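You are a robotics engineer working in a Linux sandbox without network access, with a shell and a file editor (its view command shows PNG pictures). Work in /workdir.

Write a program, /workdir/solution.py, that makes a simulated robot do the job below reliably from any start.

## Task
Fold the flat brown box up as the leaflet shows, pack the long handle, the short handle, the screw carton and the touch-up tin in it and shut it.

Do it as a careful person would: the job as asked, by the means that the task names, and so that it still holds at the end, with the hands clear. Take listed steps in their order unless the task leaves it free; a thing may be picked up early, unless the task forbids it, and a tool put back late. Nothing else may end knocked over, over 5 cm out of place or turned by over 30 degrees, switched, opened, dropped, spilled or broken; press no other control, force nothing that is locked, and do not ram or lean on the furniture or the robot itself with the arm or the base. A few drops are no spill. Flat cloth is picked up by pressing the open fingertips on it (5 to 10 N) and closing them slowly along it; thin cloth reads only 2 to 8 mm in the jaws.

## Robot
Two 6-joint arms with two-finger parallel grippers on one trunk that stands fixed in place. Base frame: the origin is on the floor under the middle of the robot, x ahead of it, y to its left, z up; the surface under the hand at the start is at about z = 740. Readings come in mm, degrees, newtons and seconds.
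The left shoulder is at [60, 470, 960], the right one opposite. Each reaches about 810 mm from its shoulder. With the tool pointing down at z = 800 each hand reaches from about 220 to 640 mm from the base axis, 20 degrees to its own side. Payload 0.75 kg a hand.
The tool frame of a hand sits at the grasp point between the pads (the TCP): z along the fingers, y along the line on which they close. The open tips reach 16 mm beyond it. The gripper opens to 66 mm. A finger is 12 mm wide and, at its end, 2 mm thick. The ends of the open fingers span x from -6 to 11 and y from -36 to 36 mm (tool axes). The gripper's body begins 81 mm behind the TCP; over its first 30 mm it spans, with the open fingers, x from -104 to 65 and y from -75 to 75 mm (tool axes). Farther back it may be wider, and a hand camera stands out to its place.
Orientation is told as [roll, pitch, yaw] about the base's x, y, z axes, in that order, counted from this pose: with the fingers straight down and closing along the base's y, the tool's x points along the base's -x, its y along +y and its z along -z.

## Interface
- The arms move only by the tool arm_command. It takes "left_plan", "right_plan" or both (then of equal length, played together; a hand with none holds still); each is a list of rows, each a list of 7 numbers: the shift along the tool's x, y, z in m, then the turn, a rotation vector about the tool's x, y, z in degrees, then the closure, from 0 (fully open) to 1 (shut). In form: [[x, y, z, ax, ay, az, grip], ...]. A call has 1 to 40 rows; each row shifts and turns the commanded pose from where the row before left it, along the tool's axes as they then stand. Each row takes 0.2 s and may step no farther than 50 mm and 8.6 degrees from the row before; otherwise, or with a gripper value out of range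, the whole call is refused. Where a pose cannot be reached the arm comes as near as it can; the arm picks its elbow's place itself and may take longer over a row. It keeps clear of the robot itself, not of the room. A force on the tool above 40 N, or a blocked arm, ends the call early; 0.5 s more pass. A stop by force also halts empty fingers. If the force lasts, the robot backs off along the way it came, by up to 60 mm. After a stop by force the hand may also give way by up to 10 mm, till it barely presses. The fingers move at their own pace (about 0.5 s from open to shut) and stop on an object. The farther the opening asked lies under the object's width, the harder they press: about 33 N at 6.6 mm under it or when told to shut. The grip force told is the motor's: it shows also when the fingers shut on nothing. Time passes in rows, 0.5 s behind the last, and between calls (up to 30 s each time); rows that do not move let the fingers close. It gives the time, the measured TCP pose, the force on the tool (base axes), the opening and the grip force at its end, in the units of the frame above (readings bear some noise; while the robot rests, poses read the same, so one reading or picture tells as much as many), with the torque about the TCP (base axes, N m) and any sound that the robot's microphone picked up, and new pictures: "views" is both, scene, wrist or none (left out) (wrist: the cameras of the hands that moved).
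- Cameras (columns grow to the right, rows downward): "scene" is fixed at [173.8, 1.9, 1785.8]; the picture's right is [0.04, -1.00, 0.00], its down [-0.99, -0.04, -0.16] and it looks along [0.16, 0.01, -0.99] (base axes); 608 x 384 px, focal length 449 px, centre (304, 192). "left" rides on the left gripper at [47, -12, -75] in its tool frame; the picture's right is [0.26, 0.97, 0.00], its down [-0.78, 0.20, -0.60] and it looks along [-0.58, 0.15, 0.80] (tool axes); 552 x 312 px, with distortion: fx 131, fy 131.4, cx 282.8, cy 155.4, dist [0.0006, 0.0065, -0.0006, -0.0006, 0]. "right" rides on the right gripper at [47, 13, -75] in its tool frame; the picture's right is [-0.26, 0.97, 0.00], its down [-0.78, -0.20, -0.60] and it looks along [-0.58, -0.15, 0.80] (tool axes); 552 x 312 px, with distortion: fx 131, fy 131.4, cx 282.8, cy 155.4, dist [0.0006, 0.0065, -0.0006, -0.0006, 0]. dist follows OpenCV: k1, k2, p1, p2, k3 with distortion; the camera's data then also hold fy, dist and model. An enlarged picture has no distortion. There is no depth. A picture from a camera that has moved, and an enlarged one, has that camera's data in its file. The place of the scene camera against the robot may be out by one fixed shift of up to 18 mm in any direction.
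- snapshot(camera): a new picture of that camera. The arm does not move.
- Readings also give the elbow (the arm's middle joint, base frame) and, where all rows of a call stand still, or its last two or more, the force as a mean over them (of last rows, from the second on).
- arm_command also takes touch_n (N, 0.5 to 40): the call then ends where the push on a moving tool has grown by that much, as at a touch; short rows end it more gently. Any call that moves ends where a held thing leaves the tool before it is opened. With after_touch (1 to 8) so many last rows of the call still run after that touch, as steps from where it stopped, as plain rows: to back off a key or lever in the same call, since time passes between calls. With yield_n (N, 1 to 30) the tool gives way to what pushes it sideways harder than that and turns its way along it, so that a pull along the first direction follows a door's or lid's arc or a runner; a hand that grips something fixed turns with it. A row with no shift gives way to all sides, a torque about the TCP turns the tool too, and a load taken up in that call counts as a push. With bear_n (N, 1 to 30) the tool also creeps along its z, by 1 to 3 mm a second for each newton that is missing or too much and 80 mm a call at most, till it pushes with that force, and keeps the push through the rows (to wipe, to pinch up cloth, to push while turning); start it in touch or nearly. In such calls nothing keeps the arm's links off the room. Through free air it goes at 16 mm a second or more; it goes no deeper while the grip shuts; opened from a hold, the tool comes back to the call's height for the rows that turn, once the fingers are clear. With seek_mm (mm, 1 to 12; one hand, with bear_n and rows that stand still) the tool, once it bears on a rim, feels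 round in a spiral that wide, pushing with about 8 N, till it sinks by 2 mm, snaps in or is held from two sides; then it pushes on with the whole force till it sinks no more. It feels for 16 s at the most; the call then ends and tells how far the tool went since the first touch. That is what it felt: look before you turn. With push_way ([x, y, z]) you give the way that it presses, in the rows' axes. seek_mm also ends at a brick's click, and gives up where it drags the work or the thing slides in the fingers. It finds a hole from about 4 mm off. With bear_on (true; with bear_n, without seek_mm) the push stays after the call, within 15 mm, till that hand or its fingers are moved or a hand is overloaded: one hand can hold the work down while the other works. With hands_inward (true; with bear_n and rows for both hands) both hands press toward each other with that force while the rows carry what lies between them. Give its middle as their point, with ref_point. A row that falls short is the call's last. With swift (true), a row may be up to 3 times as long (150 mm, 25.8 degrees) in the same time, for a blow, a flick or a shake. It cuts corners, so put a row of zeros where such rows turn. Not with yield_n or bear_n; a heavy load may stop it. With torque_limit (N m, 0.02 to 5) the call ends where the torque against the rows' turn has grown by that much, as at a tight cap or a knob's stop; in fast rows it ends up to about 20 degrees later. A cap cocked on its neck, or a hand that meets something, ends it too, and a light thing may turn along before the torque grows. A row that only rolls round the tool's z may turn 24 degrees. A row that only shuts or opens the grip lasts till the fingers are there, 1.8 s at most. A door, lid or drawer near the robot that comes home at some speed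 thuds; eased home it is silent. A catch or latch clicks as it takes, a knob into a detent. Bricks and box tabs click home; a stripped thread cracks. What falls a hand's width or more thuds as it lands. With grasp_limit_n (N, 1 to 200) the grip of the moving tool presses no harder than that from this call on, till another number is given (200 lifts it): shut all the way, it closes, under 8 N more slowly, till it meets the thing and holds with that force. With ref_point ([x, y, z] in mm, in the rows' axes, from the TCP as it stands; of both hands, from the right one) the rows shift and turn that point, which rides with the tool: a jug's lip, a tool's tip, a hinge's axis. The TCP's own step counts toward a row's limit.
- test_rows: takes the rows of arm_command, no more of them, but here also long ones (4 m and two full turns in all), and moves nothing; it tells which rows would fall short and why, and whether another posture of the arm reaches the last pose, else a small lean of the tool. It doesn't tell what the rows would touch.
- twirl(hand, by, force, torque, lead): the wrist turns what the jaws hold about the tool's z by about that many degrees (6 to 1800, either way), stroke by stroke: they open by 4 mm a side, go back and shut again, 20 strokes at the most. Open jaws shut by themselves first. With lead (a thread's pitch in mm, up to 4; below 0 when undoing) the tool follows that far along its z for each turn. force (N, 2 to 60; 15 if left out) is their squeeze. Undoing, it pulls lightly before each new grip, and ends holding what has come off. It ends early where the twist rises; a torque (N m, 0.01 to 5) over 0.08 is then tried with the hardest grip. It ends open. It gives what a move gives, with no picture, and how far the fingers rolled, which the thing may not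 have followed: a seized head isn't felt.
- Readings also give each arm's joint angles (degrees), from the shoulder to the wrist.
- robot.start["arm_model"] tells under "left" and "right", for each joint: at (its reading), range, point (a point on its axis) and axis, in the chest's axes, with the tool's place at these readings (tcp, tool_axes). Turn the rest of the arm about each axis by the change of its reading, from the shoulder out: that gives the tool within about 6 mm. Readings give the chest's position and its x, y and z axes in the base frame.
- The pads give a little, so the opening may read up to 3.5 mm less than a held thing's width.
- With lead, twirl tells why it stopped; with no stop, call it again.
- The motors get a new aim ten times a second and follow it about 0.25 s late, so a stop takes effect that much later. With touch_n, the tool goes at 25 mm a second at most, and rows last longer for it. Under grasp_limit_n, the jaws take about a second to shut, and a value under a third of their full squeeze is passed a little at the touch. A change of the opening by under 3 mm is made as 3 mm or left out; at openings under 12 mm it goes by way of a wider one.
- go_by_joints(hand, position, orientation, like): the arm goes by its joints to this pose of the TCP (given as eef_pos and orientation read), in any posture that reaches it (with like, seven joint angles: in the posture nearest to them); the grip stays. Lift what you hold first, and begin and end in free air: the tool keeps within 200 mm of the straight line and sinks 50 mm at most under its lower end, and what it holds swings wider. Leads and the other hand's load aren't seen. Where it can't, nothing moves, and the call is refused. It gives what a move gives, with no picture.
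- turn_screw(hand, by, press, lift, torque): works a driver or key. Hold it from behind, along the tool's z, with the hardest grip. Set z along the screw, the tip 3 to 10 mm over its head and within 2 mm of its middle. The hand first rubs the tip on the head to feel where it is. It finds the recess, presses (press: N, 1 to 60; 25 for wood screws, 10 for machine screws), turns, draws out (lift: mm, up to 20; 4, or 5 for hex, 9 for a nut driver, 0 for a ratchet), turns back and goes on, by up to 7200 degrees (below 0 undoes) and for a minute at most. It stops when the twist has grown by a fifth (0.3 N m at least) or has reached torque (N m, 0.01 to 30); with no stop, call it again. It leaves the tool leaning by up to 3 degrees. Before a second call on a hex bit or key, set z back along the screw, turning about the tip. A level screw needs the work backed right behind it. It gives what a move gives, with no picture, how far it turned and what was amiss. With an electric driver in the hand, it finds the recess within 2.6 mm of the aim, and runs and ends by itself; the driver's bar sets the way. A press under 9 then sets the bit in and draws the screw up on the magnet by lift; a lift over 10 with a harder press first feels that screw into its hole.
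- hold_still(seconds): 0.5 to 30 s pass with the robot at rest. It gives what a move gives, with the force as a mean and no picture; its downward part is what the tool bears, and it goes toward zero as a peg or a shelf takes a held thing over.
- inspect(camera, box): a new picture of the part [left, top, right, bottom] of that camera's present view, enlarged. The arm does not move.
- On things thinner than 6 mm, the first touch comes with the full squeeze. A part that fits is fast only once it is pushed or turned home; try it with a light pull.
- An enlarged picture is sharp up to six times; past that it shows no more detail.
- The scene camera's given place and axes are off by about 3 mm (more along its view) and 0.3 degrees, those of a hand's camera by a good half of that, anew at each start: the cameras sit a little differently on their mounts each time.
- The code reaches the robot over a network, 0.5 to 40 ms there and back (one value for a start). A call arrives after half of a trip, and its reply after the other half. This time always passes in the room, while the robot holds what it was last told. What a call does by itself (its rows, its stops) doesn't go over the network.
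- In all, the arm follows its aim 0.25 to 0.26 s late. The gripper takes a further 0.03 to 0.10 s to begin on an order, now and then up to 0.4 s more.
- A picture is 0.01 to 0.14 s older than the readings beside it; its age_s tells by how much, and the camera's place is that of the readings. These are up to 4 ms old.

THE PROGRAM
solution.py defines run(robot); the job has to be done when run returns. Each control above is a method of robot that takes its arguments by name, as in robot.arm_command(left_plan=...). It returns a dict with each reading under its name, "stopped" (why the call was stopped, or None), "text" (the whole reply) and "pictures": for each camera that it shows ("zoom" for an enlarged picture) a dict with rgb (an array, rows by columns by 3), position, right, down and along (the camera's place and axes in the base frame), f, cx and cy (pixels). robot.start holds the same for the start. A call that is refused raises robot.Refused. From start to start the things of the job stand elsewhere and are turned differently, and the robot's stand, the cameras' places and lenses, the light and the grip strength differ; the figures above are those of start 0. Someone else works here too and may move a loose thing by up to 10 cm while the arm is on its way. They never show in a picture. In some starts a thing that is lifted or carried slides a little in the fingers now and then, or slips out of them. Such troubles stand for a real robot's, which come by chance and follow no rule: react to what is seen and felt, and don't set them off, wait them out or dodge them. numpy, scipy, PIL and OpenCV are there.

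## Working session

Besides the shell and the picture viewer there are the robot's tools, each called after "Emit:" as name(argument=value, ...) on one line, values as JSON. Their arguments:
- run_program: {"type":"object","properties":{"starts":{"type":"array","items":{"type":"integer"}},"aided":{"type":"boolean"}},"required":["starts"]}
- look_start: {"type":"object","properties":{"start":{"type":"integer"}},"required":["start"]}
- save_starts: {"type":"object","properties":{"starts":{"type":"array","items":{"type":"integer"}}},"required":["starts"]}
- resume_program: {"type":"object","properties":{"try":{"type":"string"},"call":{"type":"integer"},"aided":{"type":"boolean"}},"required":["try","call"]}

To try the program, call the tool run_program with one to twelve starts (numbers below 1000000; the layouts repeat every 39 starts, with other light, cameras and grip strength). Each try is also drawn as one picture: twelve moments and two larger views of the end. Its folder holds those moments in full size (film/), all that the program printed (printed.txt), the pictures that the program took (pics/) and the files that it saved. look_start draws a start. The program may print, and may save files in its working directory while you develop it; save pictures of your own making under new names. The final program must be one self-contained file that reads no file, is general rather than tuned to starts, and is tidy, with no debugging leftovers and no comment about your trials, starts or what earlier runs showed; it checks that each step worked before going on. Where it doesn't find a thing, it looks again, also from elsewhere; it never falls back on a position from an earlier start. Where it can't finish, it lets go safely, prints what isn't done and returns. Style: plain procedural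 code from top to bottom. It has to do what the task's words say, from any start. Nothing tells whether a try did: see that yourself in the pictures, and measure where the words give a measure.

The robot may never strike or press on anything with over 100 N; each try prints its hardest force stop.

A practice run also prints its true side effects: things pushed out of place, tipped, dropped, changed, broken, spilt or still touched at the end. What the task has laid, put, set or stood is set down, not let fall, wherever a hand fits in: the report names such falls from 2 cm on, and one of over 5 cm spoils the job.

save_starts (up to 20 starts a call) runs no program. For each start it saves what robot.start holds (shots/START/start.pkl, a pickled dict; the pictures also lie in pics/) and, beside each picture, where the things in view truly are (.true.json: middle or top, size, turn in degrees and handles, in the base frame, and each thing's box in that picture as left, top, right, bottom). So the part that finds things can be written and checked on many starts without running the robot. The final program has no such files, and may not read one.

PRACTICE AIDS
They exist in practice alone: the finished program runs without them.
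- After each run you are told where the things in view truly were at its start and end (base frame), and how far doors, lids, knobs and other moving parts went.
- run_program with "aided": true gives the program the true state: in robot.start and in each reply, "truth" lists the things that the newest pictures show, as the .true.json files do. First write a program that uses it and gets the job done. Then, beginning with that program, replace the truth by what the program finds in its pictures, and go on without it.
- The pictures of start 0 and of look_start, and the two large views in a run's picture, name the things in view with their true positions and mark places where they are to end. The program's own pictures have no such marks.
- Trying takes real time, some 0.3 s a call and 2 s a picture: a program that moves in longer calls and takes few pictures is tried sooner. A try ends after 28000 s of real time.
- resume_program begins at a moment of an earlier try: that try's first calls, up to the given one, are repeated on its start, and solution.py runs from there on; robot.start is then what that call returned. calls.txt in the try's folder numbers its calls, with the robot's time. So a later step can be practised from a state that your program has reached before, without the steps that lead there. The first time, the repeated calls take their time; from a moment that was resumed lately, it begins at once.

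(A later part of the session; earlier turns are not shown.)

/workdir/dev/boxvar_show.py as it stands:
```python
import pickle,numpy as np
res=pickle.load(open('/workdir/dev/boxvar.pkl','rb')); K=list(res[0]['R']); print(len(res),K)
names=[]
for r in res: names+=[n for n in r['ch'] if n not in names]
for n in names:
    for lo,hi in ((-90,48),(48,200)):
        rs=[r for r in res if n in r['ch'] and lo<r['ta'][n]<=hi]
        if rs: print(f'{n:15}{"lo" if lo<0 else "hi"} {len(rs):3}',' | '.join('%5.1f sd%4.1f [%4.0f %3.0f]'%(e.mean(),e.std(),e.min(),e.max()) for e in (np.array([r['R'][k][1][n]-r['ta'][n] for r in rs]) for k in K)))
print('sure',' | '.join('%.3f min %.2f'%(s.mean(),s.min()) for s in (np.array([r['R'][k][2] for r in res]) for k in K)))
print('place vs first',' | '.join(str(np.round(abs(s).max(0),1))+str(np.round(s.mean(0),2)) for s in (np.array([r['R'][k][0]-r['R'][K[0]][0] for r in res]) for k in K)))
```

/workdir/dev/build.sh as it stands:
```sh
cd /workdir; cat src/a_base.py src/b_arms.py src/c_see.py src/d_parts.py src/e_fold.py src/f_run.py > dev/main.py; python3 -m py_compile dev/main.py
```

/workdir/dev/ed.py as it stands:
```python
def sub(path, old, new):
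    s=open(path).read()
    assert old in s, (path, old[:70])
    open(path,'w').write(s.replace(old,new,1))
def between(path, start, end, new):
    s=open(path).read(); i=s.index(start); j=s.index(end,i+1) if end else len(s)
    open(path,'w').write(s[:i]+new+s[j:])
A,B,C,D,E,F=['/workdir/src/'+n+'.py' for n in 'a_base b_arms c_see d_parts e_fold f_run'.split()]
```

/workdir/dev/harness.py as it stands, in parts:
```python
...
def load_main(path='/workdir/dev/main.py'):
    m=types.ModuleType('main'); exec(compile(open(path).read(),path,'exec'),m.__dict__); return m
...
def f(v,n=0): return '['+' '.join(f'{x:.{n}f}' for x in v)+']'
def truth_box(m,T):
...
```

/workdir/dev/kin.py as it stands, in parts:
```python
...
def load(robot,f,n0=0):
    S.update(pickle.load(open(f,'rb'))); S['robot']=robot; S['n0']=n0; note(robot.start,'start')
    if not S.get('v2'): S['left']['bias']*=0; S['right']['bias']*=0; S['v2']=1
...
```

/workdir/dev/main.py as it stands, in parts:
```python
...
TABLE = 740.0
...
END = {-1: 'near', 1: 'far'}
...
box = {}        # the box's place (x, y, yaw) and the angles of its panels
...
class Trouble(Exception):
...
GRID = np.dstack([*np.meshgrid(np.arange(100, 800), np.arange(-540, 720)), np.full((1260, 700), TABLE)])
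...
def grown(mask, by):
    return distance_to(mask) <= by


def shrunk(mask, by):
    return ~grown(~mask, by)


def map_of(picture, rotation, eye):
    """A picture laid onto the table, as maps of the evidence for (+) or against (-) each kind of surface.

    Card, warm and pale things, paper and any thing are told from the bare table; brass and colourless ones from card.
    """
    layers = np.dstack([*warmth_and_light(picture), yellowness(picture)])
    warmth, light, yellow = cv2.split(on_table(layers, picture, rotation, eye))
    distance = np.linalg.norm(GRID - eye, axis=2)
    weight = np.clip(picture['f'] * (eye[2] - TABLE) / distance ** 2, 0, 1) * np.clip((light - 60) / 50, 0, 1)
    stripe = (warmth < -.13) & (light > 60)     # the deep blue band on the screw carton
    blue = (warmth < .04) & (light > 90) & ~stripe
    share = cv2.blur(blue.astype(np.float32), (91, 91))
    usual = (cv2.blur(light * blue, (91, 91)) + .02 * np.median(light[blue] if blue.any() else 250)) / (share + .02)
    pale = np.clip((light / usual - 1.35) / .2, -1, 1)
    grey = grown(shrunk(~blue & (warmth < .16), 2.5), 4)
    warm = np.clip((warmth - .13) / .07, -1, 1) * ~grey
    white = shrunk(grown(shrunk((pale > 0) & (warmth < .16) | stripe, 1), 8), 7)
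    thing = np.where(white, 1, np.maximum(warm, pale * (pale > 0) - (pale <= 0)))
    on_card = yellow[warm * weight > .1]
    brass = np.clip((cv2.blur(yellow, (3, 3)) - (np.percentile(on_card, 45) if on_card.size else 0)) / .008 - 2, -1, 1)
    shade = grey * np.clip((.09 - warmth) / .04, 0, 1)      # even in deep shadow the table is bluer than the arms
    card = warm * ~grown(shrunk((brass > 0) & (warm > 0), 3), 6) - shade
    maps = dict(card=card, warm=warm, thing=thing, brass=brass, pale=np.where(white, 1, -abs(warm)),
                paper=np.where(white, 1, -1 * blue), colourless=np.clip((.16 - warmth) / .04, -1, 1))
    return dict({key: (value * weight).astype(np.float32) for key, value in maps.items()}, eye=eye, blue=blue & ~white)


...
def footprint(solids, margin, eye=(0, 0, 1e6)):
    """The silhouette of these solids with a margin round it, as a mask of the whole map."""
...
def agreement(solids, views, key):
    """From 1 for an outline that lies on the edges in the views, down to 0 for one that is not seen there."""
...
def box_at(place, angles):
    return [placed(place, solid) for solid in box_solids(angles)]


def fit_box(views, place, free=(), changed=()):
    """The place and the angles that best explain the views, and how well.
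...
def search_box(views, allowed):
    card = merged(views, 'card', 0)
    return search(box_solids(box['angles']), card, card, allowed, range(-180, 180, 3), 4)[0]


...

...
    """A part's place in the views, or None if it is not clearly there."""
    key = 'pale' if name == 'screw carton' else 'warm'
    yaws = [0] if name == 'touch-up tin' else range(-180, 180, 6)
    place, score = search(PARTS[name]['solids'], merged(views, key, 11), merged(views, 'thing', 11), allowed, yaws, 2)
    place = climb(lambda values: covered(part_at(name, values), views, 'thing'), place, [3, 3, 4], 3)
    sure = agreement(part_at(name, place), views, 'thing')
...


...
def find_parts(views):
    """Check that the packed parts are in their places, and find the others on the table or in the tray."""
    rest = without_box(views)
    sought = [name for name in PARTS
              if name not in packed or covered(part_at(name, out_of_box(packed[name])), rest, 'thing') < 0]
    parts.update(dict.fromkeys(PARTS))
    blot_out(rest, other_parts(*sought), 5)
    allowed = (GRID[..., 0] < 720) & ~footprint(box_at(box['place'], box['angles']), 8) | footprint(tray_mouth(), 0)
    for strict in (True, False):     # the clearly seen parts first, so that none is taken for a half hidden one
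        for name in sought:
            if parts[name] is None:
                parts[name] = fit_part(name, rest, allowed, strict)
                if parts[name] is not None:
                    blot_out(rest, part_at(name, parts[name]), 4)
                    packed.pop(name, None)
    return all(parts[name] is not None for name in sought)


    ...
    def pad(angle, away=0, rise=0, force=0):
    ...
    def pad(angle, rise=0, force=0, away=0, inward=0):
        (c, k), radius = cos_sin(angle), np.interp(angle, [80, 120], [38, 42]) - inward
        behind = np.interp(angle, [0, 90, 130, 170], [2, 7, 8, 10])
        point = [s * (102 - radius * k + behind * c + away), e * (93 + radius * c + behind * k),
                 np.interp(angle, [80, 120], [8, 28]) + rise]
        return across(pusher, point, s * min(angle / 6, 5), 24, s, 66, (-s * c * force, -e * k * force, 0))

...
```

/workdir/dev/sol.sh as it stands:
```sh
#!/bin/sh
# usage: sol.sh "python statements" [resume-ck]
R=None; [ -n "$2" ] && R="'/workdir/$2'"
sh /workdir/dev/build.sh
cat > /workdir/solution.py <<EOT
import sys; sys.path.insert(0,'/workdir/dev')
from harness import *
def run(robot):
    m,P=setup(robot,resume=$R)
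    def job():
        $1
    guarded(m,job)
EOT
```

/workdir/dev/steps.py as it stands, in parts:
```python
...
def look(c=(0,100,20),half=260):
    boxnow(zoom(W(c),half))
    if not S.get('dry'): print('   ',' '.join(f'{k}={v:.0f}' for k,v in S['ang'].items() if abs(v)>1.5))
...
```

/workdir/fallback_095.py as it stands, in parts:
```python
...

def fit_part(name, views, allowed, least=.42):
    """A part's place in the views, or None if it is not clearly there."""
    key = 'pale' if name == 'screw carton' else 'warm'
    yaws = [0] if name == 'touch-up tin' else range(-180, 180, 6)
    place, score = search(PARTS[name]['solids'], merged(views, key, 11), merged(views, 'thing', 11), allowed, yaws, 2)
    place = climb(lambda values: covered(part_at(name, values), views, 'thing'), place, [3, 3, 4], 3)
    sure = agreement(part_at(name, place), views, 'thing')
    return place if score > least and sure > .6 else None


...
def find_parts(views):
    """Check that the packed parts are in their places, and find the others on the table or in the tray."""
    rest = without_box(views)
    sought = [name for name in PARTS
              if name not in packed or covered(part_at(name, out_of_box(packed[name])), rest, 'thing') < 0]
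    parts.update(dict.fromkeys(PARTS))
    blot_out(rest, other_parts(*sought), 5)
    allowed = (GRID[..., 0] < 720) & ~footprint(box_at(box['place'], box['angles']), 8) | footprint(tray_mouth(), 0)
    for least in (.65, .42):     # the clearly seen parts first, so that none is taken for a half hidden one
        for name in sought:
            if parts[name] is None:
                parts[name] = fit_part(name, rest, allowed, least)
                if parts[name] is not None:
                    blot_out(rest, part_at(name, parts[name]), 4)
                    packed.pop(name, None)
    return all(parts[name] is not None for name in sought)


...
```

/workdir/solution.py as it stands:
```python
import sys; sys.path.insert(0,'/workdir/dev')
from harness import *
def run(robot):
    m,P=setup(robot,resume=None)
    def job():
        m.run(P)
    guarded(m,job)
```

View /workdir/dev/refit.png

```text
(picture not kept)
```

```bash
cd /workdir; PYTHONPATH=dev python3 - <<'EOF'
from ed import *
sub(D,'''def fit_part(name, views, allowed, least=.42):
    """A part's place in the views, or None if it is not clearly there."""''','''def fit_part(name, views, allowed, strict=False):
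    """A part's place in the views, or None if it is not clearly there."""''')
sub(D,"""    return place if score > least and sure > .6 else None
""","""    return place if (score > .65 and sure > .72 if strict else score > .42 and sure > .6) else None
""")
sub(D,"""    for least in (.65, .42):     # the clearly""","""    for strict in (True, False):     # the clearly""")
sub(D,"fit_part(name, rest, allowed, least)","fit_part(name, rest, allowed, strict)")
EOF
sh dev/build.sh; cat > dev/blankre.py <<'EOF'
"blankre.py run [old main]: replay the first find_blank"
import sys,pickle; sys.path.insert(0,'/workdir/dev')
from harness import *
import cv2
run=sys.argv[1]; D=pickle.load(open(f'/workdir/runs/{run}/data.pkl','rb')); r=[r for r in D if r['kind']=='find_blank'][0]
for path in sys.argv[2:]+['/workdir/dev/main.py']:
    m=load_main(path); m.box.update(place=np.zeros(3),angles=dict.fromkeys(m.PANELS,0.)); tp,ta=truth_box(m,r['T'])
    V=[m.map_of(*s) for s in r['shots']]
    for n in range(1,len(V)+1,2):
        p,_,s=m.fit_box(V[:n],m.search_box(V[:n],m.GRID[...,0]<620)); print(path[-14:],n,f(p-tp,1),round(s,2),[round(m.agreement(m.box_at(p,ta),[v],'card'),2) for v in V[:n]])
top=[];low=[]
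for (pic,R,eye),v in list(zip(r['shots'],V))[:4]:
    im=pic['rgb']; top.append(cv2.resize(im,(450,int(450*im.shape[0]/im.shape[1])))); c=v['card']; im=np.dstack([128+127*np.clip(c/abs(c).max(),-1,1)]*3).astype(np.uint8)
    for q,col in ((p,(255,0,0)),(tp,(0,255,0))): cv2.drawContours(im,cv2.findContours(m.footprint(m.box_at(q,ta),0,eye).astype(np.uint8),cv2.RETR_LIST,cv2.CHAIN_APPROX_NONE)[0],-1,col,1)
    low.append(im[400:1100,:450])
h=max(o.shape[0] for o in top); cv2.imwrite('/workdir/dev/refit.png',np.vstack([np.hstack([np.pad(o,((0,h-o.shape[0]),(0,0),(0,0))) for o in top]),np.hstack(low)])[...,::-1])
EOF
python3 dev/blankre.py 097_start221 fallback_095.py
```

```text
allback_095.py 1 [-1.5 10.5 -0.0] 1.0 [np.float32(1.0)]
allback_095.py 3 [-0.2 9.7 0.2] 0.84 [np.float32(1.0), np.float32(0.38), np.float32(1.0)]
allback_095.py 5 [-0.7 9.7 0.1] 0.84 [np.float32(1.0), np.float32(0.38), np.float32(1.0), np.float64(0.3), np.float32(1.0)]
ir/dev/main.py 1 [3.3 168.2 -176.3] 0.37 [np.float32(0.37)]
ir/dev/main.py 3 [1.3 166.7 -174.2] 0.31 [np.float32(0.3), np.float64(0.35), np.float32(0.3)]
ir/dev/main.py 5 [0.8 10.2 0.2] 0.6 [np.float32(0.64), np.float32(0.38), np.float32(0.65), np.float64(0.29), np.float32(0.65)]
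```

View /workdir/dev/refit.png

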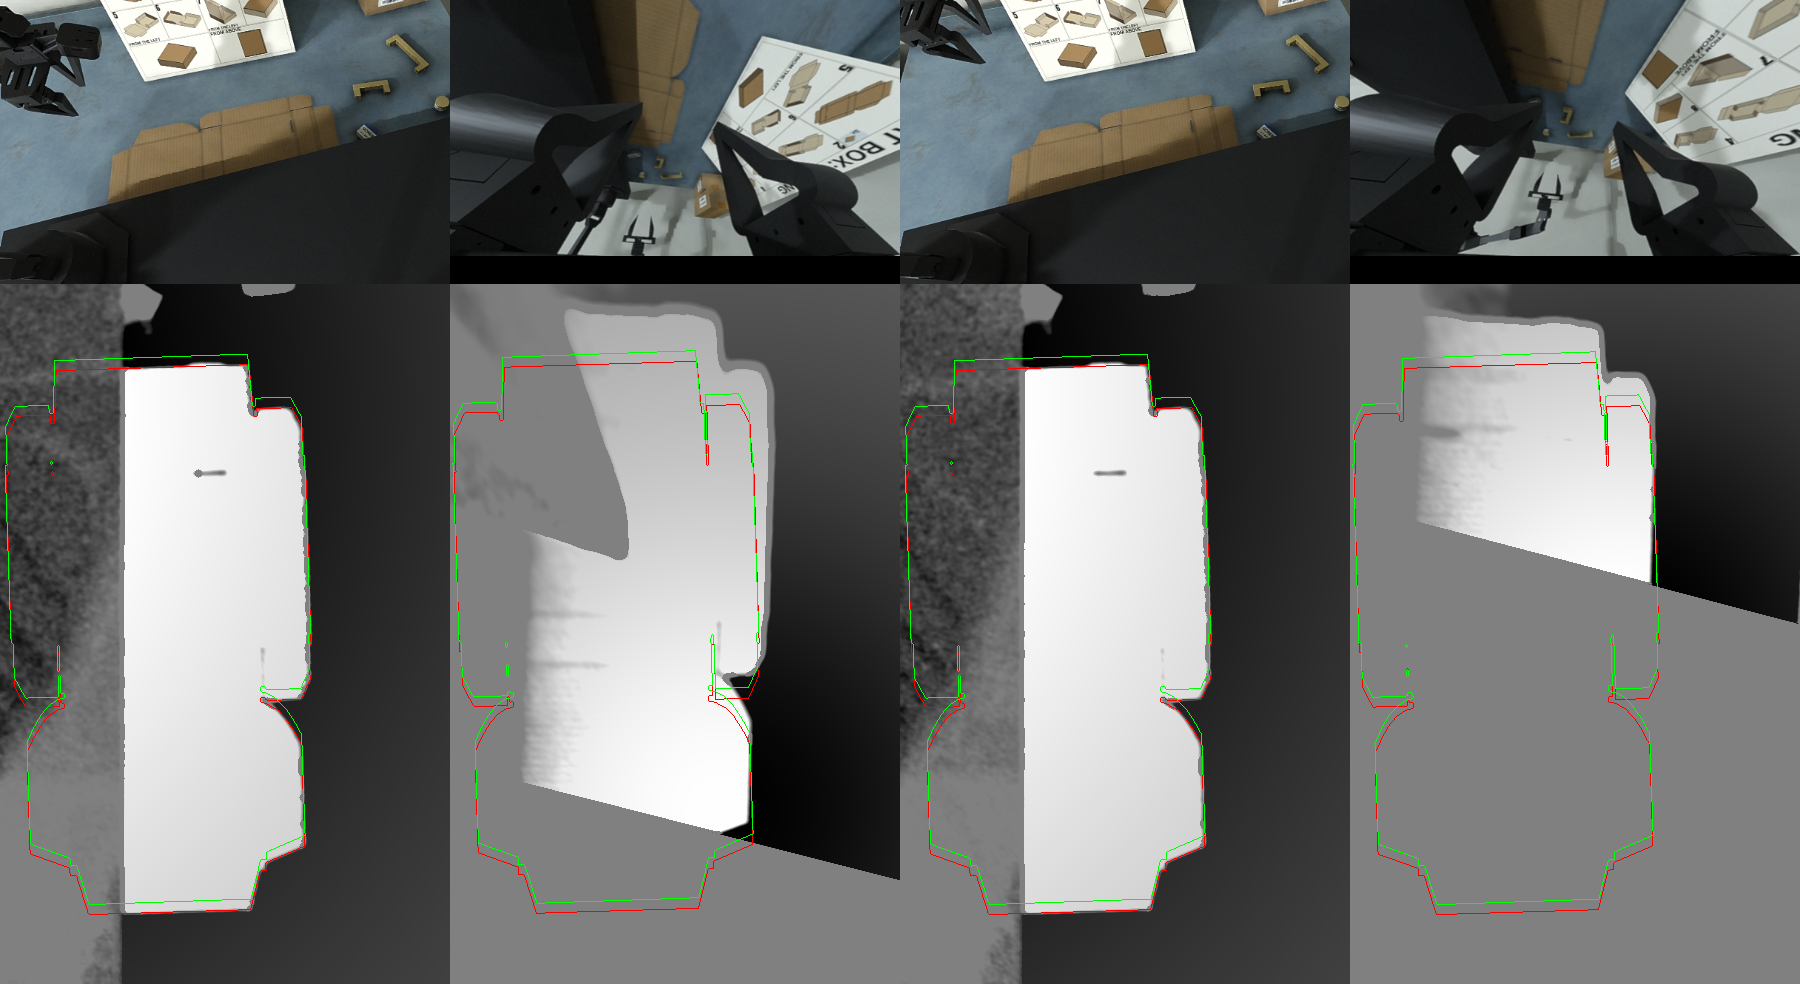

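```bash
cd /workdir; PYTHONPATH=dev python3 - <<'EOF'
from ed import *
sub(C,"""    shade = grey * np.clip((.09 - warmth) / .04, 0, 1)      # even in deep shadow the table is bluer than the arms
    card = warm * ~grown(shrunk((brass > 0) & (warm > 0), 3), 6) - shade
""","""    card = warm * ~grown(shrunk((brass > 0) & (warm > 0), 3), 6)
    if eye[2] < TABLE + 600:    # from this low the robot hides nothing, so a faint blue is the table in shadow
        card -= grey * np.clip((.1 - warmth) / .04, 0, 1)
""")
EOF
sh dev/build.sh; python3 dev/blankre.py 097_start221; cat > dev/var3.py <<'EOF'
VAR={'none':[("if eye[2] < TABLE + 600:","if False:")],'hand':[]}
EOF
sed -i 's/if d\[.kind.\]!=.look_at_box. or not d\[.args.\] or len(d\[.shots.\])!=3: continue/&\n        if "ONLY" in globals() and not set(d["args"])\&ONLY: continue/' dev/boxvar.py; echo "ONLY={'near side','far side','near wing','far wing','front wall','near front ear'}" >> dev/var3.py; timeout 560 python3 dev/boxvar.py dev/var3.py 'runs/092*' 'runs/096*' 'runs/097*' && python3 dev/boxvar_show.py
```

```text
ir/dev/main.py 1 [-1.5 10.5 -0.0] 1.0 [np.float32(1.0)]
ir/dev/main.py 3 [0.8 9.7 0.5] 0.82 [np.float32(0.99), np.float32(0.38), np.float32(0.98)]
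ir/dev/main.py 5 [-0.5 9.7 0.2] 0.83 [np.float32(1.0), np.float32(0.36), np.float32(1.0), np.float64(0.31), np.float32(1.0)]
169 ['none', 'hand']
near side      lo  16   1.5 sd 1.9 [  -2   6] |   0.9 sd 2.0 [  -3   6]
near side      hi  16   0.2 sd 4.8 [ -10   4] |   1.6 sd 2.9 [  -6   4]
far side       lo  16   5.2 sd 3.1 [  -1  10] |   1.8 sd 6.6 [ -18  12]
far side       hi  16   0.2 sd 2.6 [  -6   3] |   0.9 sd 1.7 [  -3   3]
near front ear hi  15   0.8 sd 2.0 [  -3   4] |   1.2 sd 2.4 [  -4   5]
front wall     lo  15   1.5 sd 1.6 [  -2   5] |   1.2 sd 1.7 [  -3   4]
front wall     hi  15  -0.7 sd 2.5 [  -8   3] |  -0.7 sd 3.0 [ -10   3]
wall top       hi  15  -5.5 sd 5.4 [ -11   9] |  -4.7 sd 5.3 [ -11   9]
inner wall     hi  15   7.1 sd 3.7 [  -0  12] |   7.1 sd 3.7 [  -0  12]
near wing      lo  15   1.3 sd 2.0 [  -4   4] |   1.1 sd 2.1 [  -4   4]
near wing      hi  15   0.8 sd 2.7 [  -6   5] |   0.9 sd 2.6 [  -6   5]
far wing       lo  15  -0.2 sd 7.5 [ -14  13] |  -1.2 sd 7.2 [ -14  10]
far wing       hi  15   1.9 sd 1.5 [  -1   5] |   2.1 sd 1.4 [  -1   4]
sure 0.978 min 0.78 | 0.971 min 0.76
place vs first [0. 0. 0.][0. 0. 0.] | [7.8 1.5 1.7][ 0.07 -0.03  0.02]
```

```bash
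cd /workdir; sh dev/sol.sh "m.run(P)"; awk 'length>120' dev/main.py
cat > dev/brief.sh <<'EOF'
#!/bin/sh
# brief.sh NNN : troubles and low confidences of a batch
for d in /workdir/runs/$1_start*; do echo "== ${d##*/}"; grep '^#!' $d/out.txt | grep -v 'held thing left' | sed 's/ [lL]\[.*\]g[0-9/]* / /; s/; the commanded.*//' | cut -c1-170; grep '^# ' $d/out.txt | awk '$3=="look_at_box" && $NF<0.85 {printf "%s:%s ",$2,$NF} END{print ""}'; done
EOF
```

```text
(no output)
```

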